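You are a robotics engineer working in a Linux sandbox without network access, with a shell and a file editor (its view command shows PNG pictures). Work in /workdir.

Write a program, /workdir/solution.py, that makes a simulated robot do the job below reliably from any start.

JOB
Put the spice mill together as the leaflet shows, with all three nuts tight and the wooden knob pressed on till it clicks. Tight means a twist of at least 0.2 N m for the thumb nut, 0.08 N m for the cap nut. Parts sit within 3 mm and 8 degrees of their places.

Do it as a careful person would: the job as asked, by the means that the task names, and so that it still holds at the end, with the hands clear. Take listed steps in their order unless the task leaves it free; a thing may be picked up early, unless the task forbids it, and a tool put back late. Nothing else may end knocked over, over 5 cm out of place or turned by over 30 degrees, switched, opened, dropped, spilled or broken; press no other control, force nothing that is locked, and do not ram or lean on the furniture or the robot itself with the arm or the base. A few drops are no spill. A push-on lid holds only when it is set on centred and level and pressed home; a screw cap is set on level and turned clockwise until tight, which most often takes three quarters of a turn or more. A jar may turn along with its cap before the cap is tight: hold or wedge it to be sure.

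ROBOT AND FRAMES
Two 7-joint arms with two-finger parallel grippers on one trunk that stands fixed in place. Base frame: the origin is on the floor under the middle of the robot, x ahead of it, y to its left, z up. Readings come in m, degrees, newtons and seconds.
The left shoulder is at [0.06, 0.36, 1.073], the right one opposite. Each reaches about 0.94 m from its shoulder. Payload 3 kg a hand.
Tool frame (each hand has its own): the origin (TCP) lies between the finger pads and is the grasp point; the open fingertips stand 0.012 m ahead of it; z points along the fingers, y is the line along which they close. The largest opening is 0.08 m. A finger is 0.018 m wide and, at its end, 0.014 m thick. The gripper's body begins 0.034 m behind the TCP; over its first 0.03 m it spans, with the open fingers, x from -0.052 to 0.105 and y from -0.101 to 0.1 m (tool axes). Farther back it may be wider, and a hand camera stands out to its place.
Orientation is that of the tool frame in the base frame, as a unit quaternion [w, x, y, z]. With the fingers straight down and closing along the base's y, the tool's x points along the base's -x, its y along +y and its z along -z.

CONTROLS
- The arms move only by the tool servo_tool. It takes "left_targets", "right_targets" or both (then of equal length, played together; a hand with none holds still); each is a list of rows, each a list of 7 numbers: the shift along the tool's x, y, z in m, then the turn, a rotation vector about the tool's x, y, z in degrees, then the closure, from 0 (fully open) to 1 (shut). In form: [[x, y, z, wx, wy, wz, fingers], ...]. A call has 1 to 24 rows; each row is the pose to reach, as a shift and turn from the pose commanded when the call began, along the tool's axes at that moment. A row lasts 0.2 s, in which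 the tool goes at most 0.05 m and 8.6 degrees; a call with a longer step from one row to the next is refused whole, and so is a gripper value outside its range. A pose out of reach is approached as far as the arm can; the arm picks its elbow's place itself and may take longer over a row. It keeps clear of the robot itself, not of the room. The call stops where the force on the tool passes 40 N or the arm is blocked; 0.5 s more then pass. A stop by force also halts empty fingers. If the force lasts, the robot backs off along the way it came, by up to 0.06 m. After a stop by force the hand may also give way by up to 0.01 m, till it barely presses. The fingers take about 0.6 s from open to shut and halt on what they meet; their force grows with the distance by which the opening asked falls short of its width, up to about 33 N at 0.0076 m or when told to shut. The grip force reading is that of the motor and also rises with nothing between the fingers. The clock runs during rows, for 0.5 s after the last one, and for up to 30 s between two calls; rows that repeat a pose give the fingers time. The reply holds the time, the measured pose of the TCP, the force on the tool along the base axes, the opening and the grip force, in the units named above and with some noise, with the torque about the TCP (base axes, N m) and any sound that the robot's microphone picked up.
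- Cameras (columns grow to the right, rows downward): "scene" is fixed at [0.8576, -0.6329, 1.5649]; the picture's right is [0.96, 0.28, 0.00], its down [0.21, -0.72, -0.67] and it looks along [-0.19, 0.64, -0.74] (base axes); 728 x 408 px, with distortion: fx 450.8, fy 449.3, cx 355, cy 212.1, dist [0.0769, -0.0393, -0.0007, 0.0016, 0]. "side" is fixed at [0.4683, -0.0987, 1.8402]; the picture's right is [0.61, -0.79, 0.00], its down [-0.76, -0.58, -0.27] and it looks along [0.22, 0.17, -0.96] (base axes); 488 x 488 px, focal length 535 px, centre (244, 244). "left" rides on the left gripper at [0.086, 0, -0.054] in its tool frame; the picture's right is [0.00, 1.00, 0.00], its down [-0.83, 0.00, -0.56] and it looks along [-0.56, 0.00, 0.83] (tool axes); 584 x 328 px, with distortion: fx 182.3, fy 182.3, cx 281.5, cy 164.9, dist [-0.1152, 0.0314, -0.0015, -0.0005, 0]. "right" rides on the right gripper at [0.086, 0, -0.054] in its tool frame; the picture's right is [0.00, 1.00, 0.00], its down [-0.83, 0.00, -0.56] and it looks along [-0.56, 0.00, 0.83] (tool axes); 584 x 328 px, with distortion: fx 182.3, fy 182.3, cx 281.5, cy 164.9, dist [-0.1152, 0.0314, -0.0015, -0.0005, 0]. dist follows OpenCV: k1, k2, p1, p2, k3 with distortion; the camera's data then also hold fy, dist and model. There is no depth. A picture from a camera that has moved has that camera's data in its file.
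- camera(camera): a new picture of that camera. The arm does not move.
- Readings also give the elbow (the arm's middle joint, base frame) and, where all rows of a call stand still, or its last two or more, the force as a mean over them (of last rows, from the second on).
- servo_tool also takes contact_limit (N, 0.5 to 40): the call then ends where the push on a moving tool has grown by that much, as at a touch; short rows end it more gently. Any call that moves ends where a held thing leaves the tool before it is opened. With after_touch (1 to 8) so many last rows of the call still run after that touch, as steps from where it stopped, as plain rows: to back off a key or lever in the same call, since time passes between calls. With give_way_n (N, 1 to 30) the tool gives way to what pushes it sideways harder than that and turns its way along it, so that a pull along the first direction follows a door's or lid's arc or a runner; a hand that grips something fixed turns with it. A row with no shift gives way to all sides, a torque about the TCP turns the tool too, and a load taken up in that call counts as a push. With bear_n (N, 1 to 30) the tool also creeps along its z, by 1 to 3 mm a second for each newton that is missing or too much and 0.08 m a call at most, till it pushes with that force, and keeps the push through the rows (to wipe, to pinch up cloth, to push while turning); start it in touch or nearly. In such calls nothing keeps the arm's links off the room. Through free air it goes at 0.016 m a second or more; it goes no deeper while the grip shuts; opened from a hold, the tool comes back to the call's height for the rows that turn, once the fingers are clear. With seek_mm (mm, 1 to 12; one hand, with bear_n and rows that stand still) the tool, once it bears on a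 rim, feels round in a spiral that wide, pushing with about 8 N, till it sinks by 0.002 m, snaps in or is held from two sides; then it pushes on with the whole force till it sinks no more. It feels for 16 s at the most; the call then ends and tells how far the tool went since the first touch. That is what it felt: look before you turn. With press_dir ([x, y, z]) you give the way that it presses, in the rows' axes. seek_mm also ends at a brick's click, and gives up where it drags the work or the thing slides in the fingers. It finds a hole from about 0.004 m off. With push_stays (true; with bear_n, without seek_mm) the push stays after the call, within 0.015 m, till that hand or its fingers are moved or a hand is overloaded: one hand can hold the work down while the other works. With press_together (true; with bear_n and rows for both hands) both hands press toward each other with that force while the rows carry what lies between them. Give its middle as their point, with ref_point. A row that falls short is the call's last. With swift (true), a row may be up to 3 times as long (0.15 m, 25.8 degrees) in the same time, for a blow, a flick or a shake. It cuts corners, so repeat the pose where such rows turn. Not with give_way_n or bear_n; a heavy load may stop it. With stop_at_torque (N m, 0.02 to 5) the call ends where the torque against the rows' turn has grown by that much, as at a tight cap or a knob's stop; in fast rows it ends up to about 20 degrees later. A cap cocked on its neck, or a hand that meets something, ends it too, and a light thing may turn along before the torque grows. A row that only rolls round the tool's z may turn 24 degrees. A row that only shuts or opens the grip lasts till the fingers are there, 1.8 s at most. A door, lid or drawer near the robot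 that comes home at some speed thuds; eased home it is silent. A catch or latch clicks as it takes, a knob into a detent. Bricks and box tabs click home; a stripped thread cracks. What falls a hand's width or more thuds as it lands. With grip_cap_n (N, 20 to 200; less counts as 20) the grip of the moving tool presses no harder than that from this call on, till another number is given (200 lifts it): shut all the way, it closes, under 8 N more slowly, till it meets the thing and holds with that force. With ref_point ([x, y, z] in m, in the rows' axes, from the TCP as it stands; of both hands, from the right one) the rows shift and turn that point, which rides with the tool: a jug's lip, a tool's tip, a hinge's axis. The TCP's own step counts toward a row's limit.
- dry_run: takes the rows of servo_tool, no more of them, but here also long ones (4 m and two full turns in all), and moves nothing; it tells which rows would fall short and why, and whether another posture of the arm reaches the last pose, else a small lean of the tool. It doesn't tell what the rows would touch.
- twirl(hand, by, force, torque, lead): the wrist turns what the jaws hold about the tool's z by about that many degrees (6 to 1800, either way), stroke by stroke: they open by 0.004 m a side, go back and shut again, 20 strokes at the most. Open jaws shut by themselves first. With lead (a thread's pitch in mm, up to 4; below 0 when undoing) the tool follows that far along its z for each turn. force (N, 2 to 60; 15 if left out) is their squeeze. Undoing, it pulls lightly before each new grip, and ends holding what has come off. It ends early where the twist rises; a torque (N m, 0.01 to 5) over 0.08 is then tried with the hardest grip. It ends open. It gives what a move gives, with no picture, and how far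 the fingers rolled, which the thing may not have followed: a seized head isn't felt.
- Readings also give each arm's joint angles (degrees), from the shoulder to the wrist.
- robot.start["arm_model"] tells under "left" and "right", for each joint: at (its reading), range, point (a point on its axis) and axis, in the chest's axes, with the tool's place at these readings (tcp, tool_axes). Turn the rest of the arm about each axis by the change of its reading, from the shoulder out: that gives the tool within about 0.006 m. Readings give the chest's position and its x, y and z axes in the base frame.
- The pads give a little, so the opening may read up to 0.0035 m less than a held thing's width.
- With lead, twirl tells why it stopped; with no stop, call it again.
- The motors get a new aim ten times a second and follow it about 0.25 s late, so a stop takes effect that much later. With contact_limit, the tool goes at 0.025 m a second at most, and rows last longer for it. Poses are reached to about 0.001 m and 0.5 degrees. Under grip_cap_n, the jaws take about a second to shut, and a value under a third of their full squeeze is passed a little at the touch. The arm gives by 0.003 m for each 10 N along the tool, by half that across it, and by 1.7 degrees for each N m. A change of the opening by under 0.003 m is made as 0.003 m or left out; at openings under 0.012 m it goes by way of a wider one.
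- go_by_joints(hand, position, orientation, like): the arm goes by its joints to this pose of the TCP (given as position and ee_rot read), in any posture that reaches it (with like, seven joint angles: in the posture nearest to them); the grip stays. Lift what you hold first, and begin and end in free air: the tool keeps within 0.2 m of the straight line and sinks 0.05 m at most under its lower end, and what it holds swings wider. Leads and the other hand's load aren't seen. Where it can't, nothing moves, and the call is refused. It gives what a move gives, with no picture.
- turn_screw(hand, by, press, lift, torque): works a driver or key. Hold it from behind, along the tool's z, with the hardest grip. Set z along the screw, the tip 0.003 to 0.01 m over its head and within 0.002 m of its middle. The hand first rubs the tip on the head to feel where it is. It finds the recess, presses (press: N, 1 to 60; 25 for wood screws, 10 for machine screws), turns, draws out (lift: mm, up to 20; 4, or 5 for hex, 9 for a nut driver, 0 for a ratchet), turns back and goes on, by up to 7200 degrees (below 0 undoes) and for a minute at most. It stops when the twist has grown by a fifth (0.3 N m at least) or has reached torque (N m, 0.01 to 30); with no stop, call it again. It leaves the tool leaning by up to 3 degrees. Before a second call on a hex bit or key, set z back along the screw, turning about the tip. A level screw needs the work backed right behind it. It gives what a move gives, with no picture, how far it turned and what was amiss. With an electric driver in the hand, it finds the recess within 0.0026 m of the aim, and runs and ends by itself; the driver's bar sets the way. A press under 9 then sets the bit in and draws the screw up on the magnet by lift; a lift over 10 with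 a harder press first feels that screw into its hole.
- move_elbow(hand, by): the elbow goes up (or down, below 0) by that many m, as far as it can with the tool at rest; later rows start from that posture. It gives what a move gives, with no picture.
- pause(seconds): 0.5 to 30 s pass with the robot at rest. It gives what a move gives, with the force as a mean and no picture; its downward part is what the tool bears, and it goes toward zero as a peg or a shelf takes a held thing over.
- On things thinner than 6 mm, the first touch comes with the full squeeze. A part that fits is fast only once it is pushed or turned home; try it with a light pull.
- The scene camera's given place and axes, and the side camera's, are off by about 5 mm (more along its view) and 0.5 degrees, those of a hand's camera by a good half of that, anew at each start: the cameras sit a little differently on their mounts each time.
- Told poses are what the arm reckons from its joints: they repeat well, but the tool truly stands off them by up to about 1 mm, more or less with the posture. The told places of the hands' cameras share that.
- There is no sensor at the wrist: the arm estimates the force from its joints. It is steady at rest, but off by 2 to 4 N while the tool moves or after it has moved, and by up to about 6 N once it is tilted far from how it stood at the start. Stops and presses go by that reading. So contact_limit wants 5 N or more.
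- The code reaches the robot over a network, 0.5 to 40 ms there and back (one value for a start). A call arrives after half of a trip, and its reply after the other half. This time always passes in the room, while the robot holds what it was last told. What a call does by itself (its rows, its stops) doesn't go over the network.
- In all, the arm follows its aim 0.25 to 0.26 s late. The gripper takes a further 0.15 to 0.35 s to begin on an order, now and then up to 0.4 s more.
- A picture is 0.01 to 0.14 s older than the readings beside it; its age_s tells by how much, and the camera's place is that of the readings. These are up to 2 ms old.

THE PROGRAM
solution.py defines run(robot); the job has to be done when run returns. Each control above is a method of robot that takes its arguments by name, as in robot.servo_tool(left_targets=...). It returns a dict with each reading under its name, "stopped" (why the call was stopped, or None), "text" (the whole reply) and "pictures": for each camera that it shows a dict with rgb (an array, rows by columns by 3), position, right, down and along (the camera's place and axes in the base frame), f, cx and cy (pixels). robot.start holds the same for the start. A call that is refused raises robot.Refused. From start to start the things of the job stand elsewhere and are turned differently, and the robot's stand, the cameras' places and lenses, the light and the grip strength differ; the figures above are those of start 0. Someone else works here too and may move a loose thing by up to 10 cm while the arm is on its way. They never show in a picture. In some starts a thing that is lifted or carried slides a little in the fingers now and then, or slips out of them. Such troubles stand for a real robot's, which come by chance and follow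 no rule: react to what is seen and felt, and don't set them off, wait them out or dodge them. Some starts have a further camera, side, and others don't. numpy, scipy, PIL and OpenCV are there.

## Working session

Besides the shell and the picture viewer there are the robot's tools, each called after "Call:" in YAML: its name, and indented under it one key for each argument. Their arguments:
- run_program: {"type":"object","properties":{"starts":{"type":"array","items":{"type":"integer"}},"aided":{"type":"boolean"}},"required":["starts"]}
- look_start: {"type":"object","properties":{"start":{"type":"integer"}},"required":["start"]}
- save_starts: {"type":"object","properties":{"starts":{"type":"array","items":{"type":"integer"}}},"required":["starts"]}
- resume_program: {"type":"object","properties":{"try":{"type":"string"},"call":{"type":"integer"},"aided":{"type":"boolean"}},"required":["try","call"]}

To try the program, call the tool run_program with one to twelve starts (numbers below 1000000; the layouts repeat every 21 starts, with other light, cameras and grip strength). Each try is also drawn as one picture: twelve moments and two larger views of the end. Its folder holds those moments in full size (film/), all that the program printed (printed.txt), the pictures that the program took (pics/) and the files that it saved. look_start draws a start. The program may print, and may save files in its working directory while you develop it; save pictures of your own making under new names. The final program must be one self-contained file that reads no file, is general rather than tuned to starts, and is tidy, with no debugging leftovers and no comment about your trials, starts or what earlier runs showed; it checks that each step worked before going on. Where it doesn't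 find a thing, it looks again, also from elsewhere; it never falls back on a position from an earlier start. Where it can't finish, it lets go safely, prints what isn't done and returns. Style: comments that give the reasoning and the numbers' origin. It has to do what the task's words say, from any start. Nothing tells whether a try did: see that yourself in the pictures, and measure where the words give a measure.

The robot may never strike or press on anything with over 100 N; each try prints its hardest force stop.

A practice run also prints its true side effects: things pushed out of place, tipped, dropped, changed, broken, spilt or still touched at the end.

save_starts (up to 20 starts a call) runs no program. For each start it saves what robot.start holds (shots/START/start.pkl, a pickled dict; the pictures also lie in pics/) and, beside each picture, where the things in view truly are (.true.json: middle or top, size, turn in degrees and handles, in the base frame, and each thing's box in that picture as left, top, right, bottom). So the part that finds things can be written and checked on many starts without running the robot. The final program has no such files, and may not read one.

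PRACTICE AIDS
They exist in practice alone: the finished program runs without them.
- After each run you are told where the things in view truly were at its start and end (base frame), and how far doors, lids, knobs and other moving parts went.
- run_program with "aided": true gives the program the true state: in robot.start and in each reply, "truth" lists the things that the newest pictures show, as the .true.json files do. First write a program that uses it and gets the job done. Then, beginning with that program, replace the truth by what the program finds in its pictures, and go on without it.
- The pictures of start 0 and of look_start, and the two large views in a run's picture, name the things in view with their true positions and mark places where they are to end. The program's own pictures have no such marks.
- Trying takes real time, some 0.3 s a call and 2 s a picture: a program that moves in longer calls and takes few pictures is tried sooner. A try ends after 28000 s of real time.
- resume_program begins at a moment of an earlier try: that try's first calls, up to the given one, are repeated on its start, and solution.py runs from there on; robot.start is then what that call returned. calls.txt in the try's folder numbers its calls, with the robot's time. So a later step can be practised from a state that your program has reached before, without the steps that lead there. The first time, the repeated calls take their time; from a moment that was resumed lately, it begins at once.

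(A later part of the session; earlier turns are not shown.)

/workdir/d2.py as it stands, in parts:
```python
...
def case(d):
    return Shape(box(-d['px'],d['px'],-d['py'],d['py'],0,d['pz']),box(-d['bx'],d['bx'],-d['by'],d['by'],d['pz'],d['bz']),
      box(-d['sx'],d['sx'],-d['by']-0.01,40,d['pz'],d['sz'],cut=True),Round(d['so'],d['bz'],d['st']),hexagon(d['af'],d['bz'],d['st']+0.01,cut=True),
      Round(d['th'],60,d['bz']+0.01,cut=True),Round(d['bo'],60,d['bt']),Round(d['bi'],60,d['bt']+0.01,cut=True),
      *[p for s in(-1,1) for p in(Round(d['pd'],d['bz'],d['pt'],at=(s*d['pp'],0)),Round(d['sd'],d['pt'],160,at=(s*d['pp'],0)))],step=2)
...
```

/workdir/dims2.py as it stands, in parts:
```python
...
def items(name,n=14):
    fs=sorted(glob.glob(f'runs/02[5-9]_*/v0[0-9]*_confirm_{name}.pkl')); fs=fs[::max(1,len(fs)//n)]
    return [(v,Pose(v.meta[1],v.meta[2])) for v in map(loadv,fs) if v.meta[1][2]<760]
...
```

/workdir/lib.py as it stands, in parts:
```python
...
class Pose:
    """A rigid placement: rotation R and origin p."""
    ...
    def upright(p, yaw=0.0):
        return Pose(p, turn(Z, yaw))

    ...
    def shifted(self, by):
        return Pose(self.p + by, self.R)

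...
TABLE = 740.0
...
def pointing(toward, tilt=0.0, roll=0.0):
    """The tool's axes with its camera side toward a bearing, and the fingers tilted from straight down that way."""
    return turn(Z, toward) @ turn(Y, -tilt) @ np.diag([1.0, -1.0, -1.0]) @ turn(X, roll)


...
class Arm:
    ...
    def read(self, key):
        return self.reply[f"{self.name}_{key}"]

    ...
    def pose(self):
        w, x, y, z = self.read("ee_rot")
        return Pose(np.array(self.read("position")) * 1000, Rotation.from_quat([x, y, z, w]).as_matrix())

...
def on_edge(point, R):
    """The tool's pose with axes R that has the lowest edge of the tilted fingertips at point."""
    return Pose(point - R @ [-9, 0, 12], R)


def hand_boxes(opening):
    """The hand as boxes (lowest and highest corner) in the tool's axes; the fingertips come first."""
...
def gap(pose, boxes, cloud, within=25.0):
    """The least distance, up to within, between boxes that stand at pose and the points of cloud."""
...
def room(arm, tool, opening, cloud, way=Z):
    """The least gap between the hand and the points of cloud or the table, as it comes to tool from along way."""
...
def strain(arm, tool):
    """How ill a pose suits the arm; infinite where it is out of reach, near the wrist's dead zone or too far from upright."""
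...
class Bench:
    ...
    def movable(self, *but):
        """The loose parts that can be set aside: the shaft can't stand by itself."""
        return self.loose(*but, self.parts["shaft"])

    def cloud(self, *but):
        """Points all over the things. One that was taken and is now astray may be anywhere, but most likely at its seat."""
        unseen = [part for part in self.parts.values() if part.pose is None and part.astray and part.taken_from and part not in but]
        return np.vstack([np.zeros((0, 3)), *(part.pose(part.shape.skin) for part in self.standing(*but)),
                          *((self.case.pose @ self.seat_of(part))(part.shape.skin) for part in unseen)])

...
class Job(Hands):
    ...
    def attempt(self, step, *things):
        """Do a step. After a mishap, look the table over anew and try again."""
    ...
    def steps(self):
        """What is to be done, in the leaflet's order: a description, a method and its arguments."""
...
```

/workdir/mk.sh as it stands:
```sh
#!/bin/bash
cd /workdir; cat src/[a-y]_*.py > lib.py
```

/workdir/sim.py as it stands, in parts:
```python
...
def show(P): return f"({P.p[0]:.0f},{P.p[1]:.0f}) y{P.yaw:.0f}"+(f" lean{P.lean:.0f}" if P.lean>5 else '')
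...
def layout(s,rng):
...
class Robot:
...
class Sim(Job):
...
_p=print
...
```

```bash
cd /workdir && cat src/d_arm.py && cat src/g_bench.py
```

```text
def pointing(toward, tilt=0.0, roll=0.0):
    """The tool's axes with its camera side toward a bearing, and the fingers tilted from straight down that way."""
    return turn(Z, toward) @ turn(Y, -tilt) @ np.diag([1.0, -1.0, -1.0]) @ turn(X, roll)


def stretch(shoulder, pose):
    """How far the wrist must be from the shoulder: it lies 207 mm behind the TCP and 88 mm off the tool's axis."""
    arm = pose.p - pose.R[:, 2] * 207 - shoulder
    along = arm @ pose.R[:, 2]
    return float(np.hypot(along, np.sqrt(max(arm @ arm - along ** 2, 0)) - 88))


class Arm:
    """One arm. Every move is planned from the measured pose, so errors don't add up."""

    def __init__(self, robot, name):
        self.robot, self.name, self.side = robot, name, 1 if name == "left" else -1
        self.shoulder = np.array([60.0, 360.0 * self.side, 1073.0])
        self.reply, self.mount = robot.start, Pose()
        self.model = robot.start["arm_model"][name]
        self.load, self.girth = None, 0.0  # the part in the fingers, and its width
        self.held, self.took = None, None  # its pose in the tool's axes: as last measured, and as it was grasped
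        self.closure, self.heard = float(np.clip(1 - self.width / 80, 0, 1)), ""
        self.stalls = 0  # how often it has run into its joints' stops during the step in hand

    def read(self, key):
        return self.reply[f"{self.name}_{key}"]

    @property
    def pose(self):
        w, x, y, z = self.read("ee_rot")
        return Pose(np.array(self.read("position")) * 1000, Rotation.from_quat([x, y, z, w]).as_matrix())

    @property
    def width(self):
        return self.read("gripper_width") * 1000

    @property
    def lost(self):
        """Whether the load has left the jaws: they are shut (the hopper's wall reads 3 mm) or on something else."""
        return self.load is not None and (self.width < 1.5 or abs(self.width - self.girth) > max(3, 0.15 * self.girth))

    @property
    def short(self):
        """Whether the last move ended at a limit of the arm."""
        return any("out of reach" in key for key in self.reply)

    def rows(self, poses):
        here, rows, last = self.pose.inverse(), [], np.zeros(3)
        for step in (here @ pose for pose in poses):
            # Past half a turn the rotation vector has to grow on, not flip over.
            spin = Rotation.from_matrix(step.R).as_rotvec(degrees=True)
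            last = min(spin, spin - 360 * unit(spin), key=lambda option: np.linalg.norm(option - last))
            rows.append([*map(float, step.p / 1000), *map(float, last), self.closure])
        return rows

    def servo(self, rows, **options):
        self.reply = self.robot.servo_tool(**{f"{self.name}_targets": rows}, **options)
        self.closure = rows[-1][6]
        self.heard += str(self.reply.get("heard", ""))
        return not self.reply["stopped"] and not self.short

    def play(self, poses, **options):
        """Follow poses; False if the arm was stopped or fell short."""
        return all(self.servo(self.rows(poses[i:i + 24]), **options) for i in range(0, len(poses), 24))

    def winding(self, pose):
        """The bearing of the tool's x, counted so that the wrist's dead zone is never crossed."""
        middle = bearing(pose.p - self.shoulder) + 132 * self.side
        return middle + wrap(bearing(pose.R[:, 1]) + 90 - middle)

    def between(self, a, b, step=35.0, swing=7.0):
        """Poses from a to b, the TCP in a straight line and the wrist turning the way that it can."""
        spin = self.winding(b) - self.winding(a)
        unspun = b.turned(Z, -spin)
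        count = int(max(1, np.ceil(np.linalg.norm(b.p - a.p) / step), np.ceil(np.hypot(spin, a.angle_to(unspun)) / swing)))
        return [a.toward(unspun, k / count).turned(Z, spin * k / count) for k in range(1, count + 1)]

    def drawn_in(self, a, b, step=25.0, swing=6.0):
        """The poses between a and b, drawn in toward the shoulder where a turning wrist would be out of reach."""
        limit = max(705, stretch(self.shoulder, a), stretch(self.shoulder, b)) + 1
        poses = []
        for pose in self.between(a, b, step, swing):
            while stretch(self.shoulder, pose) > limit:
                pose = pose.shifted(-2 * heading(bearing(pose.p - self.shoulder)))
            poses.append(pose)
        return poses

    def move(self, *goals, step=25.0, **options):
        """Go through goals; False if the arm was stopped or fell short."""
        return all(self.play(self.drawn_in(self.pose, goal, step), **options) for goal in goals)

    def settle(self, goal, within=0.6):
        """Go to goal, and take up what the servo leaves over."""
        for _ in range(3):
            if np.linalg.norm(self.pose.p - goal.p) < within and self.pose.angle_to(goal) < 0.3:
                break
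            if not self.move(goal, step=5, contact_limit=10):
                break

    def withdraw(self, by):
        """Draw the hand slowly out of a tight place. A finger that rubs on something is given three tries to get by."""
        goal = self.pose.shifted(by)
        return any(self.move(goal, step=5, contact_limit=10) for _ in range(3))

    def can(self, *goals):
        """Whether the joints allow the way through goals from the posture that the arm has now."""
        stations = [self.pose, *goals]
        poses = [pose for a, b in zip(stations, goals) for pose in self.drawn_in(a, b, step=150, swing=30)]
        reply = self.robot.dry_run(**{f"{self.name}_targets": self.rows(poses[:24])})
        return not any("fall short" in key for key in reply)

    def tool_at(self, joints):
        """The tool's pose at these joint angles."""
        chain, model = Pose(Z * self.shoulder[2]), self.model
        for angle, at, point, axis in zip(joints, model["at"], np.array(model["point"]) * 1000, model["axis"]):
            chain = chain @ Pose().turned(unit(np.array(axis)), angle - at, point)
        return chain @ Pose(np.array(model["tcp"]) * 1000, Rotation.from_matrix(np.transpose(model["tool_axes"])).as_matrix())

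    def posture(self, tool):
        """Joint angles that reach tool with the elbow up and the forearm little rolled, or None if there are none."""
        def misses(joints):
            miss = tool.inverse() @ self.tool_at(joints)
            return [*miss.p, *(3 * Rotation.from_matrix(miss.R).as_rotvec(degrees=True)), joints[2] / 50, joints[4] / 100]

        out = bearing(tool.p - self.shoulder)
        low, high = np.transpose(self.model["range"]) + [[4], [-4]]
        first = np.clip([-out * self.side, 45, 0, 85, 0, 30, (self.winding(tool) - out) * self.side - 180], low + 1, high - 1)
        best = least_squares(misses, first, bounds=(low, high), ftol=1e-3)
        return best.x if np.linalg.norm(best.fun[:6]) < 1 else None

    def unwind(self, goal):
        """Go to goal by the joints, into a plain posture; False if the robot finds no way."""
        joints, (x, y, z, w) = self.posture(goal), Rotation.from_matrix(goal.R).as_quat()
        try:
            self.reply = self.robot.go_by_joints(hand=self.name, position=(goal.p / 1000).tolist(), orientation=[float(c) for c in (w, x, y, z)],
                                                 **({} if joints is None else {"like": joints.tolist()}))
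        except self.robot.Refused:
            return False
        return True

    def fingers(self, width, **options):
        self.servo([[0.0] * 6 + [float(np.clip(1 - width / 80, 0, 1))]], **options)

    def look(self):
        picture = self.robot.camera(camera=self.name)["pictures"][self.name]
        return View(picture, self.mount, self.pose, self.width)


class Mishap(Exception):
    """A step went wrong in a way that another attempt may put right."""


class Bench:
    """What stands on the table, and the arms' moves among it."""

    def __init__(self, robot):
        self.robot, self.parts = robot, make_parts()
        self.arms, self.case = [Arm(robot, "left"), Arm(robot, "right")], self.parts["case"]
        self.working = list(self.arms)  # the arms that are not parked

    def standing(self, *but):
        return [part for part in self.parts.values() if part.pose is not None and part not in but]

    def loose(self, *but):
        return [part for part in self.standing(*but) if part.holds and not part.seated]

    def movable(self, *but):
        """The loose parts that can be set aside: the shaft can't stand by itself."""
        return self.loose(*but, self.parts["shaft"])

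    def cloud(self, *but):
        """Points all over the things. One that was taken and is now astray may be anywhere, but most likely at its seat."""
        unseen = [part for part in self.parts.values() if part.pose is None and part.astray and part.taken_from and part not in but]
        return np.vstack([np.zeros((0, 3)), *(part.pose(part.shape.skin) for part in self.standing(*but)),
                          *((self.case.pose @ self.seat_of(part))(part.shape.skin) for part in unseen)])

    def hiding(self, part, within=np.inf):
        """The neighbours that may hide some of part."""
        return [(other.shape, other.pose) for other in self.standing(part) if within == np.inf or flat(other.pose.p - part.pose.p) < within]

    def seat_of(self, part):
        """Where part belongs, in the case's axes. Cone and crank are keyed to the shaft, and the knob goes with the crank."""
        if part.shape is KNOB and self.parts["crank"].seated:
            return self.case.pose.inverse() @ self.parts["crank"].pose @ Pose([85, 0, 10])
        if part.shape in (CONE, CRANK) and self.parts["shaft"].seated:
            return part.seat.turned(Z, wrap(self.parts["shaft"].pose.yaw - self.case.pose.yaw, 60))
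        return part.seat

    def over_seat(self, part):
        return part.entry > 0 and flat(part.pose.p - self.case.pose(self.seat_of(part).p)) < 10 and part.pose.p[2] > TABLE + 50

    def move_case(self, pose):
        """Take a new pose of the case; what is mounted on it goes along."""
        before, self.case.pose = self.case.pose, Pose.upright(pose.p, pose.yaw)
        for part in self.standing():
            if part.seated:
                part.pose = self.case.pose @ before.inverse() @ part.pose

    def clearance(self, arm, tool, cloud):
        """The least gap between the hand with its load, at tool, and the points of cloud. A loose part may have been
        moved meanwhile, so the table counts as 30 mm higher; the load may have slid down, so it counts as 15 mm longer."""
        cloud, boxes = cloud[cloud[:, 2] > tool.p[2] - 150], hand_boxes(arm.width)
        least = min(headroom(tool, boxes) - 30, gap(tool, boxes, cloud), wrist_gap(arm, tool, cloud))
        if arm.load:
            shape, pose = arm.load.shape, tool @ arm.held
            least = min(least, pose(shape.points)[:, 2].min() - TABLE - 30, gap(pose, np.array([[shape.low - Z * 15, shape.high]]), cloud))
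        return least

    def crossing(self, arm, start, goal, cloud):
        """start and goal, raised to the lowest level at which the way between them clears everything by 15 mm."""
        for level in range(int(min(start.p[2], goal.p[2])), 1120, 15):
            ends = [pose.shifted(Z * max(0, level - pose.p[2])) for pose in (start, goal)]
            if all(self.clearance(arm, tool, cloud) >= 15 for tool in arm.drawn_in(*ends)):
                break
        return ends

    def low_leg(self, arm, start, cloud):
        """What falls from over the mill's height bounces far, and may roll on. So a load goes up only at a free place beside the mill,
        midway between the table's front edge (x = 550) and the end of the hands' reach (940). These stations take it there."""
        def over(spot):
            return start.shifted((spot - here) * [1, 1, 0])

        def risk(spot):
            crowded = max(55 - things.query(spot[:2])[0], 0)
            return abs(spot[0] - 745) + 2 * crowded + flat(spot - mill) / 2 + flat(spot - here) / 4 + 10 * strain(arm, over(spot))

        here, mill, things = (start @ arm.held)(arm.load.shape.middle), self.case.pose.p, cKDTree(cloud[:, :2])
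        # The palm clears the case from 190 mm off its axis.
        spots = [mill + out * heading(np.copysign(way, here[1] - mill[1])) for out in (190, 225, 260) for way in (90, 105, 120, 135)]
        legs = [(risk(spot), self.crossing(arm, start, over(spot), cloud)) for spot in sorted([here, *spots], key=risk)[:4]]
        return min(legs, key=lambda leg: leg[0] + 2 * leg[1][1].p[2])[1]

    def detour(self, arm, start, goal, cloud):
        """As crossing. But a load that would have to go high is taken round the front of what is in the way,
        as long as that keeps it 40 mm within the table's edge."""
        ways, poses = [self.crossing(arm, start, goal, cloud)], arm.between(start, goal, 10)
        for back in (30, 60, 90) if ways[0][0].p[2] > max(start.p[2], goal.p[2]) + 45 else ():
            via = poses[len(poses) // 2].shifted(-X * back)
            if (via @ arm.held)(arm.load.shape.middle)[0] > 590 and strain(arm, via) < np.inf:
                first = self.crossing(arm, start, via, cloud)
                ways.append(first + self.crossing(arm, first[1], goal, cloud))
        return min(ways, key=lambda way: way[-1].p[2] + 10 * len(way))

    def route(self, arm, start, goal):
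        """The stations from start to goal: up, across and down."""
        cloud, stations, mill = self.cloud(arm.load), [start], self.case.pose
        if arm.load and start.p[2] < goal.p[2] and flat(goal.p - mill.p) < 110 < flat(start.p - mill.p):
            stations += self.low_leg(arm, start, cloud)
        stations += [*(self.detour if arm.load and len(stations) == 1 else self.crossing)(arm, stations[-1], goal, cloud), goal]
        return [pose for before, pose in zip(stations, stations[1:]) if np.linalg.norm(pose.p - before.p) + pose.angle_to(before) > 0.5]

    def aloft(self, arm, pose):
        """pose, raised to where a move by the joints clears the mill and the leaflet: it may sink by 50 mm and stray by 200."""
        pose = pose.shifted(Z * max(0, 1070 - pose.p[2]))
        while pose.p[0] > 760 or stretch(arm.shoulder, pose) > 690:
            pose = pose.shifted(-10 * heading(bearing(pose.p - arm.shoulder)))
        return pose

    def follow(self, arm, goal):
        """Take the route to goal; False if the arm fell short."""
        stations = self.route(arm, arm.pose, goal)
        arrived = arm.move(*stations)
        if arm.lost or stations and arm.reply["stopped"]:
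            raise Mishap(f"the {arm.name} arm was held up on its way, or lost its load")
        return arrived

    def go(self, arm, goal, *then):
        """Bring the tool to goal, in a posture from which it can go on through then. Straight moves let
        the elbow wander and may wind the wrist up to its stops; a move by the joints puts that right.
        That move goes high, so with a load it is made only if there is no other way."""
        joints = arm.read("joint angles")
        wound = abs(joints[2]) > 60 or abs(joints[4]) > 110 or then and (abs(joints[2]) > 45 or abs(joints[4]) > 100 or joints[5] < 0)
        if wound and not arm.load or not arm.can(*self.route(arm, arm.pose, goal), *then) or not self.follow(arm, goal):
            self.note("unwind", arm, joints)
            self.follow(arm, self.aloft(arm, arm.pose))
            if not arm.unwind(self.aloft(arm, goal)):
                arm.unwind(Pose([620, 200 * arm.side, 1100], goal.R))
            self.note("unwound", arm, arm.read("joint angles"))
            if not self.follow(arm, goal):
                arm.stalls += 1
                raise Mishap(f"the {arm.name} arm fell short")

    def travel(self, arm, goal, *then):
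        """As go, with the other arm out of the way."""
        for other in [other for other in self.working if other is not arm]:
            self.park(other)
        self.working = [arm]
        self.go(arm, goal, *then)

    def park(self, arm):
        """Take the arm off the table, to its own side."""
        toward = np.clip(arm.winding(arm.pose) * arm.side, 70, 180) * arm.side
        self.go(arm, Pose([610, 430 * arm.side, 1090], pointing(toward)))
        self.working = [other for other in self.working if other is not arm]
```

```bash
cd /workdir && ./mk.sh && cat > q1.py <<'E'
import sys
sys.argv=sys.argv[:1]
src=open('sim.py').read().split("if __name__")[0]
exec(src)
rng=np.random.default_rng(1)
W=layout(13,rng)
_p({n:show(P) for n,P in W.items()})
W['bridge']=Pose.upright([871,-62,TABLE],-73)
log=[]; rb=Robot(W,log); job=Sim(rb); rb.job=job; job.rng=rng; job.verbose=1; job.tag='q'; job.shove=[]
for st in job.steps():
    if 'bridge' in st[0]: break
    job.attempt(*st[1:])
_p(log)
pickle.dump({n:(P.p,P.R) for n,P in W.items()},open('tmp/q1.pkl','wb'))
part=job.parts['bridge']; _p(show(job.case.pose), show(part.pose))
fixed=job.cloud(part,*job.movable()); skin=part.pose(part.shape.walls)
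top = skin[np.argmax(skin[:, 2] - np.hypot(*(skin - part.pose(part.shape.middle))[:, :2].T))]
_p('top',top)
for arm in job.arms:
  for tilt in (15,25,35,50,60):
    _p(arm.name,tilt,[(tw, round(strain(arm,t),1), round(room(arm,t,0,fixed),1), round(gap(t.shifted(Z*5),hand_boxes(0),skin),1)) for tw in range(0,360,20) for t in [on_edge(top,pointing(tw,tilt))] if strain(arm,t)<np.inf])
lf=job.parts['leaflet']; pts=lf.pose(lf.shape.skin); _p(pts.min(0),pts.max(0))
E
python3 q1.py
```

```text
{'case': '(792,60) y-117', 'drawer': '(596,247) y-78', 'shaft': '(834,250) y-109', 'cone': '(815,323) y-103', 'ring': '(669,393) y-118', 'hopper': '(777,404) y-88', 'bridge': '(855,-119) y-75', 'bush': '(749,-92) y-60', 'spacer': '(795,-157) y-93', 'crank': '(638,50) y-100', 'thumb nut': '(762,-226) y-96', 'second thumb nut': '(687,-315) y-75', 'cap nut': '(830,-295) y-127', 'knob': '(675,-230) y-111', 'holder': '(834,250) y-109', 'leaflet': '(913,144) y-92 lean30'}
['(way case right 56 c2/1)', '(draw 6)', '[no plan cone (815,322) y-104]', '[no plan cone (815,322) y-104]', '(cone>None)', '(hopper>(675,265) y-88)']
(782,64) y-117 (871,-62) y-73
top [867.20134279 -55.08041967 750.        ]
left 15 []
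left 25 []
left 35 []
left 50 []
left 60 []
right 15 []
right 25 []
right 35 [(0, 1.4, 0.0, 5.0), (20, np.float64(1.5), 0.0, 5.0), (40, np.float64(1.8), 0.0, 5.0)]
right 50 [(0, np.float64(0.4), 0.0, 5.0), (20, np.float64(2.4), 0.0, 5.0), (40, np.float64(3.4), 0.0, 5.0), (340, 1.7, 0.0, 5.0)]
right 60 [(0, np.float64(0.1), np.float64(-0.1), 5.0), (20, np.float64(3.1), np.float64(-0.1), 5.0), (40, np.float64(4.9), np.float64(-0.1), 5.0), (340, 1.2, np.float64(-0.1), 5.0)]
[905.33167687 -71.39008913 738.        ] [1076.46146352  354.22689426 1005.58112383]
```

```bash
cd /workdir && cat src/j_job.py
```

```text
def spiral(step, rings):
    """Offsets round a point, nearest first."""
    return [heading(360 * (k + 0.5 * ring) / (6 * ring)) * step * ring for ring in range(1, rings + 1) for k in range(6 * ring)]


class Job(Hands):
    """The steps of the leaflet."""

    def draw_case(self):
        """Nuts are turned by the upright left hand, which reaches 795 mm from its shoulder. While a stud stands farther off,
        slide the case nearer by the wall beside the drawer's slot: pulled higher up, it would tip."""
        def reach(shift):
            hovers = self.case.pose([[STUDS[0], 0, 216], [STUDS[1], 0, 216], [0, 0, 248]])
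            return max(stretch(self.arms[0].shoulder, Pose(point + shift, pointing(0))) for point in hovers)

        for _ in range(3):
            if reach(0) < 714:
                return
            case, fixed = self.case.pose, cKDTree(self.cloud(self.case, *self.movable()))
            plate, out = case(CASE.skin[CASE.skin[:, 2] < 30]), -case.R[:, 1]
            shifts = (heading(way) * by for by in range(6, 130, 3) for way in (160, 170, 150, 180, 190, 200))
            shift = next((shift for shift in shifts if reach(shift) < 709 and fixed.query(plate + shift)[0].min() > 5), None)
            if shift is None:
                break
            # At these tilts the fingers get so far into the slot, under its upper edge.
            pinch = [case @ Pose([x, depth - 52, 30.7], pointing(90, tilt)) for x in (-45.4, 45.4) for tilt, depth in ((55, 8), (50, 6))]
            options = [(0, arm, 56, [tool, tool.shifted(shift), tool.shifted(shift + out * 30)]) for arm in self.arms for tool in pinch]
            arm, _, grip = self.open_way(self.case, options, np.vstack([plate + shift * share for share in (0.3, 0.6, 1, 1.3)]), out)
            self.note("draw", arm, shift, 0, grip)
            arm.fingers(56)
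            self.travel(arm, (case @ grip).shifted(out * 45 + Z * 20), case @ grip, (case @ grip).shifted(shift + out * 45))
            self.see_case(arm.look())
            grip = self.case.pose @ grip
            if arm.move(grip.shifted(out * 30), grip, step=5, contact_limit=7):
                # The case takes 14 N or more to slide, and lags by the arm's give. A slight lift takes some weight off it.
                arm.fingers(0)
                if arm.move(grip.shifted(Z * 1.5), step=1, contact_limit=15):
                    arm.move(grip.shifted(shift + 5 * unit(shift) + Z * 1.5), step=2, contact_limit=33)
                arm.fingers(56)
                self.note("drawn", arm, shift, arm.pose.p - grip.p)
                self.move_case(self.case.pose.shifted((arm.pose.p - grip.p) * [1, 1, 0] - 2 * unit(shift)))
            arm.withdraw(out * 30)
            arm.withdraw(out * 15 + Z * 20)
            self.see_case(self.overlook(arm, 60), 12)
        if reach(0) >= 714:
            raise Mishap("the case stands too far off")

    def gauge(self, arm, level):
        """Find how far the shaft has slid down in the fingers, which pictures show poorly: stand it on the point level."""
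        tool = Pose(level, (arm.pose @ arm.held).R) @ arm.held.inverse()
        above = tool.shifted(Z * 45)
        arm.move(arm.pose.shifted(Z * (above.p[2] - arm.pose.p[2])), above, step=5, contact_limit=10)
        slid = self.lower(arm, tool)
        self.note("gauge", arm, slid)
        arm.held = arm.pose.inverse() @ (arm.pose @ arm.held).shifted(-Z * slid)
        arm.move(arm.pose.shifted(Z * 30))

    def feel_in(self, arm, goal, level=None):
        """Lower the held part to goal. Where it catches, try again a little to the side or, if it is keyed, turned.
        With level, a flat place near by, first make sure that it has not just slid in the fingers."""
        part = arm.load
        tool = goal.shifted(Z * part.short) @ arm.held.inverse()
        lift = 13 if part.shape is KNOB else 2  # the crank's end springs back up
        rings = 5 if part.taken_from.lean > 12 else 3  # a shaft that was taken from the table may lean in the fingers
        over, lowest, trials = part.entry + 2 - part.short - lift, np.inf, [(np.zeros(3), 0)]
        for _ in range(100):
            offset, spin = trials.pop(0)
            aim = tool.turned(Z, spin, goal.p).shifted(offset)
            arm.settle(aim.shifted(Z * (over + lift)), 0.5)
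            over = self.lower(arm, aim)
            self.note("insert", arm, part, over + part.short, offset, spin)
            if part.shape is KNOB and offset.any() and over < -1.7:
                break  # the crank doesn't hold it back: it has gone down beside the pin
            if over < 0.6 * (part.ledge - part.short):
                return
            if level is not None:
                self.gauge(arm, level)
                return self.feel_in(arm, goal)
            if over < lowest - 3:
                # The fits leave half a millimetre all round, which steps of 0.9 mm can't miss.
                keyed = part.shape in (CONE, CRANK) and over + part.short < part.ledge + 6
                lowest, trials = over, [(offset, spin + by) for by in (10, -10, 20, -20, 30) if keyed] + [(offset + by, spin) for by in spiral(0.9, rings)]
            arm.move(arm.pose.shifted(Z * lift))
            if not trials:
                break
        raise Mishap(f"the {part.name} does not go onto its place")

    def mount(self, part):
        """Bring part down the shaft, a stud or the crank's pin to its seat."""
        if part.seated:
            return
        goal = self.case.pose @ self.seat_of(part)
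        if part.shape is CRANK:
            goal = min((goal.turned(Z, spin) for spin in (0, -60, 60)), key=lambda goal: self.fence(goal)[0])
        plan = self.fetch(part, goal.shifted(Z * part.short))
        arm = plan.arm
        tool = plan.goal @ arm.held.inverse()
        hover = tool.shifted(Z * (part.entry + 8 - part.short))
        self.travel(arm, hover.shifted(Z * 16), tool)
        arm.move(hover, step=5, contact_limit=7)
        self.sight(arm)
        # Of all the turns at which the part fits, take the nearest to how it is held.
        seat = self.case.pose @ self.seat_of(part)
        spin = (arm.pose @ arm.held).yaw - seat.yaw
        self.feel_in(arm, seat.turned(Z, spin - wrap(spin, 60 if part.shape is CRANK else part.period)),
                     self.case.pose([0, -41, 84]) if part.shape is SHAFT else None)
        self.release(arm)
        self.inspect(arm, part, expected=True)
        if not part.seated:
            raise Mishap(f"the {part.name} is not down on its place")
        if part.shape is CONE:
            self.parts["shaft"].pose = Pose.upright(self.parts["shaft"].pose.p, part.pose.yaw)

    def slide_in(self, drawer):
        """Slide the drawer most of the way into its slot."""
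        def tool(across, out, up, tip=0):
            return self.case.pose @ drawer.seat.shifted([across, -out, up]).turned(X, tip) @ arm.held.inverse()

        if drawer.seated:
            return
        case = self.case.pose
        lane = np.vstack([(case @ drawer.seat.shifted(-Y * out))(DRAWER.skin) for out in (120, 92, 52)])
        self.clear_way(lane, drawer)
        arm = self.fetch(drawer, case @ drawer.seat.shifted(-Y * 14), -case.R[:, 1], lane).arm
        self.travel(arm, tool(0, 110, 32), tool(0, 90, 0), tool(0, 0, 0))
        arm.move(tool(0, 90, 12), step=5, contact_limit=7)
        self.sight(arm)
        # The slot is hardly 1.5 mm higher than the drawer, so its far end, tipped down by a degree, rides in on the base plate.
        for across, up in ((0, 0), (0.9, 0), (-0.9, 0), (0, -1), (0, 1), (1.8, 0), (-1.8, 0), (1, -1), (-1, -1), (1, 1), (-1, 1), (0, 2), (0, -2)):
            arm.settle(tool(across, 86, up + 0.8, -1), 0.5)
            entered = arm.move(tool(across, 72, up + 0.8, -1), step=2.5, contact_limit=6)
            self.note("slide", arm, drawer, entered, across, up)
            # The fingers stand 10 mm ahead of the drawer's front panel, so they let go 14 mm out.
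            for _ in range(3 * entered):
                if arm.lost or arm.move(tool(across, 14, up + 0.2), step=4, contact_limit=7):
                    break
            if arm.lost:
                raise Mishap("the drawer was lost")
            self.note("slid", arm, drawer, (self.case.pose @ drawer.seat).inverse()((arm.pose @ arm.held).p))
            if flat(arm.pose.p - tool(across, 14, 0).p) < 20:
                drawer.seated = True
                return self.release(arm, -case.R[:, 1], 40)
        arm.move(tool(0, 90, 2), step=4, contact_limit=10)
        raise Mishap("the drawer does not go into its slot")

    def push_home(self, drawer):
        """Push the drawer's front panel, on both sides of its knob, until the case stops it."""
        into, touch = self.case.pose.R[:, 1], drawer.seat @ Pose([0, -25.5, 36], pointing(90, 45))
        arm = min(self.arms, key=lambda arm: strain(arm, self.case.pose @ touch) + 5 * (arm not in self.working))
        arm.fingers(36)
        self.travel(arm, (self.case.pose @ touch).shifted(-into * 50), self.case.pose @ touch)
        self.see_case(arm.look())
        home = self.case.pose @ touch
        for _ in range(3):
            arm.move(home.shifted(into * 3), step=3, contact_limit=6)
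            out = (home.p - arm.pose.p) @ into
            self.note("pushed", arm, drawer, out)
            arm.move(arm.pose.shifted(-into * 8))
            if out < 1.5:
                break
        drawer.pose = (self.case.pose @ drawer.seat).shifted(-into * max(out, 0))
        arm.withdraw(-into * 20)
        if out > 2.5:
            raise Mishap("the drawer is not home")

    def over_nut(self, nut, toward, alone=True):
        """Bring the upright left hand's open fingers round nut, with the camera toward that bearing."""
        arm = self.arms[0]
        arm.fingers(36)
        tool = Pose(nut.pose([0, 0, 17]), pointing(toward))
        (self.travel if alone else self.go)(arm, tool.shifted(Z * 43), tool)
        self.see_case(arm.look())
        self.confirm(arm, nut, 2.5)
        tool = Pose(nut.pose([0, 0, 17]), tool.R)
        if not arm.move(tool, step=5, contact_limit=7):
            raise Mishap(f"the fingers did not get round the {nut.name}")
        arm.settle(tool, 0.4)
        return arm

    def run_down(self, arm, nut, least, stroke):
        """Turn nut down its thread, 6 turns of 1 mm, until the twist has twice in a row passed least (N m)."""
        upright, stops, begun = arm.pose.R, 0, nut.turned
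        while stops < 2 or nut.turned < 1800:
            if stops > 3 or nut.turned > max(begun, 2160) + 2400:
                raise Mishap(f"the {nut.name} does not come tight")
            # A third more than least is asked, and a tenth more if the grip or the crank's hexagon won't bear that.
            # While the nut runs freely a light squeeze does, which drags the mill about less.
            arm.reply = self.robot.twirl(hand=arm.name, by=float(np.clip(2050 - nut.turned, 90, stroke)), lead=1.0,
                                         force=15 if nut.turned < 2000 else 60, torque=least * (1.35 if nut.turned < 3300 else 1.1))
            self.note("twirl", arm, nut.turned)
            stops = stops + 1 if "torque asked" in str(arm.reply["stopped"]) else 0
            nut.turned += max(arm.reply.get("fingers rolled", 0), 10)
            nut.pose = Pose([*nut.pose.p[:2], TABLE + nut.seat.p[2] + max(6 - nut.turned / 360, 0)])
            arm.move(Pose(nut.pose([0, 0, 17]), upright), contact_limit=10)
        arm.withdraw(Z * 45)

    def tighten_thumb_nut(self, nut):
        self.run_down(self.over_nut(nut, bearing(nut.pose.p - self.arms[0].shoulder) + 130), nut, 0.2, 900)

    def fence(self, crank):
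        """The cost and the pose of the right hand round the end of a crank at that pose. Its wrist bends best
        at 45 degrees to the line from its shoulder, and up to 24 degrees off the crank its fingertips clear the bar."""
        shoulder = self.arms[1].shoulder
        poses = {skew: Pose.upright(crank([85, 0, -2]), crank.yaw + skew) @ Pose(X * 5, pointing(0, -55)) for skew in range(-24, 25, 4)}
        return min(((abs(wrap(pose.yaw - bearing(shoulder - crank.p) - 45)) / 5 + abs(skew) / 10 + max(stretch(shoulder, pose) - 690, 0), pose)
                    for skew, pose in poses.items()), key=lambda option: option[0])

    def tighten_cap_nut(self, cap):
        """The shaft would turn along with the cap nut, so the right hand has the crank's end between its fingers.
        It comes from the side and low: until the cap nut is down, that end hangs by up to 19 mm."""
        right, crank = self.arms[1], self.parts["crank"]
        right.fingers(70)
        self.find_crank(right)
        fence = self.fence(crank.pose)[1]
        out = heading(fence.yaw)
        self.travel(right, fence.shifted(out * 25 + Z * 40), fence)
        if not right.move(fence, step=5, contact_limit=7):
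            raise Mishap("the fingers did not get round the crank")
        right.fingers(26)
        self.note("fenced", right)
        self.working = list(self.arms)
        # Strokes of a quarter turn keep the two hands' cameras apart.
        self.run_down(self.over_nut(cap, fence.yaw + 225, alone=False), cap, 0.08, 90)
        right.fingers(50)
        right.withdraw(out * 40)

    def aim(self, crank):
        """Carry the crank's end, by its pin or its knob, round until it points along the bridge, as on the leaflet."""
        def grasped(hold, by=0.0):
            return crank.pose.turned(Z, by) @ hold.tool

        knob = self.parts["knob"]
        self.find_crank(self.working[0])
        by, cloud = wrap(self.case.pose.yaw - crank.pose.yaw), self.cloud(crank, knob)
        width, height = (25.8, 41) if knob.seated else (5.9, 27)
        holds = [hold for toward in ALL_ROUND for hold in pinches(width, (85, 0, height), (35, 25), [0], toward)]
        cost, arm, hold = min(((hold.cost + max(effort(arm, grasped(hold, angle), width + 16, cloud) for angle in (0, by / 2, by)), arm, hold)
                               for arm in self.arms for hold in holds), key=lambda option: option[0])
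        self.note("aim", arm, by, cost)
        if cost == np.inf:
            raise Mishap("no hand can get at the crank")
        for tolerance in (1, 1.3, 2, 4):  # a degree is 1.5 mm at the knob
            arm.fingers(width + 16)
            self.travel(arm, grasped(hold).shifted(Z * 35), grasped(hold), grasped(hold, by))
            self.see_crank(self.see_case(arm.look()), 5)
            by = wrap(self.case.pose.yaw - crank.pose.yaw)
            self.note("aim", by)
            if abs(by) < tolerance:
                return
            if not arm.move(grasped(hold), step=5, contact_limit=7):
                raise Mishap("the fingers did not get round the crank's end")
            arm.fingers(0)
            # The shaft lags by the 10 degrees of slack in the crank's hexagon; going past the mark and back lines it up too.
            stops = [0, by - 10, by + 10, by] if abs(by) > 6 else [0, by]
            arm.play([grasped(hold, angle) for a, b in zip(stops, stops[1:]) for angle in np.linspace(a, b, int(abs(b - a) / 3) + 2)[1:]], contact_limit=15)
            arm.settle(grasped(hold, by), 0.4)
            self.turn_crank(crank.pose.turned(Z, wrap(arm.winding(arm.pose) - arm.winding(grasped(hold)))))
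            self.note("aimed", arm)
            arm.fingers(width + 16)
            arm.withdraw(Z * 35)
        raise Mishap("the crank does not stay where it is turned")

    def set_knob(self, knob):
        """Turn the crank to its place and put the knob on. The knob and its shadow hide the pin, so that is measured beforehand."""
        if knob.pose is not None and not self.over_seat(knob):
            self.aim(self.parts["crank"])
        self.arms[0].heard = self.arms[1].heard = ""
        self.mount(knob)

    def press(self, knob):
        """Press on the knob's top with the shut fingertips until it clicks; in a grip it would slide first."""
        crank, arm = self.parts["crank"], self.arms[1]
        arm.fingers(0)
        self.find_crank(arm)
        # The tilted fingertips' lowest edge lies along the crank, because the knob's top leans out by 6 mm as the crank gives.
        touch, outward = on_edge(knob.pose([0, 0, 38]), pointing(crank.pose.yaw + 90, 25)), crank.pose.R[:, 0]
        self.travel(arm, touch.shifted(Z * 15), touch)
        arm.move(touch.shifted(Z * 2), step=5, contact_limit=7)
        way = [touch.shifted(outward * min(depth / 2, 6) - Z * depth) for depth in range(0, 34, 2)]
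        for force in (22, 30, 34):
            if not any("snap" in each.heard for each in self.arms):
                arm.play(way, contact_limit=force)
                self.note("press", arm, arm.pose.p - touch.p)
                arm.move(way[6], touch.shifted(Z * 2), step=3)
        arm.withdraw(Z * 30)
        if not any("snap" in each.heard for each in self.arms):
            raise Mishap("the knob did not click")

    def return_shaft(self, arm):
        """Stand the held shaft in its holder. Unless that has been moved, the surest way in is the way by which it came out."""
        holder, goal = self.parts["holder"], arm.load.taken_from
        self.travel(arm, goal.shifted(Z * 50) @ arm.held.inverse())
        self.confirm(arm, holder, 8)
        if flat(holder.pose.p - goal.p) > 3:
            goal = Pose(holder.pose([0, 0, 7]), goal.R)
        self.feel_in(arm, goal, holder.pose([18, 0, 26]))
        self.release(arm)

    def let_go(self):
        """Put back what is held, take note of what was lost, and lift the open hands."""
        for arm in list(self.working):
            arm.reply = self.robot.pause(seconds=0.5)
            part = arm.load
            if part and not arm.lost:
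                arm.held = arm.took  # what was measured over the mill holds only for the view there
                if part.shape is SHAFT and part.taken_from.lean < 12:
                    self.return_shaft(arm)
                else:
                    self.put_down(arm)
                part.astray = True
                continue
            if part:
                arm.load, part.pose, part.astray = None, arm.pose @ arm.held, True
                if not self.over_seat(part):
                    part.pose = None
            arm.fingers(arm.width + 8)
            if arm.pose.p[2] < 1000:
                arm.withdraw(Z * 45)

    def attempt(self, step, *things):
        """Do a step. After a mishap, look the table over anew and try again."""
        self.arms[0].stalls = self.arms[1].stalls = 0
        for self.setbacks in range(8):
            try:
                if self.setbacks:
                    self.let_go()
                    self.stir()
                if self.setbacks or self.ground is None:
                    self.survey()
                step(*things)
                return True
            except Exception as mishap:  # also a refused call, or a fit that a poor picture has left without edges
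                self.note("mishap", mishap)
                print(f"setback: {mishap}")
        return False

    def steps(self):
        """What is to be done, in the leaflet's order: a description, a method and its arguments."""
        part = self.parts
        yield "bring the case within reach", self.draw_case
        yield "slide the drawer in", self.slide_in, part["drawer"]
        yield "push the drawer home", self.push_home, part["drawer"]
        for name in ("shaft", "cone", "ring", "hopper", "bridge", "bush", "thumb nut", "second thumb nut"):
            yield f"mount the {name}", self.mount, part[name]
        for name in ("second thumb nut", "thumb nut"):
            yield f"tighten the {name}", self.tighten_thumb_nut, part[name]
        for name in ("spacer", "crank", "cap nut"):
            yield f"mount the {name}", self.mount, part[name]
        yield "tighten the cap nut", self.tighten_cap_nut, part["cap nut"]
        yield "set the knob on", self.set_knob, part["knob"]
        yield "press the knob home", self.press, part["knob"]
        yield "turn the crank along the bridge", self.aim, part["crank"]

    def finish(self):
        """Leave with empty hands, clear of the table."""
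        for _ in range(3):
            try:
                self.let_go()
                return [self.park(arm) for arm in list(self.working)]
            except Exception as mishap:
                print(f"setback: {mishap}")


def run(robot):
    job = Job(robot)
    steps = list(job.steps())
    while steps and job.attempt(*steps[0][1:]):
        job.note("done", steps[0])
        steps.pop(0)
    job.finish()
    print("not done: " + "; ".join(step[0] for step in steps) if steps else "the spice mill is put together")
```

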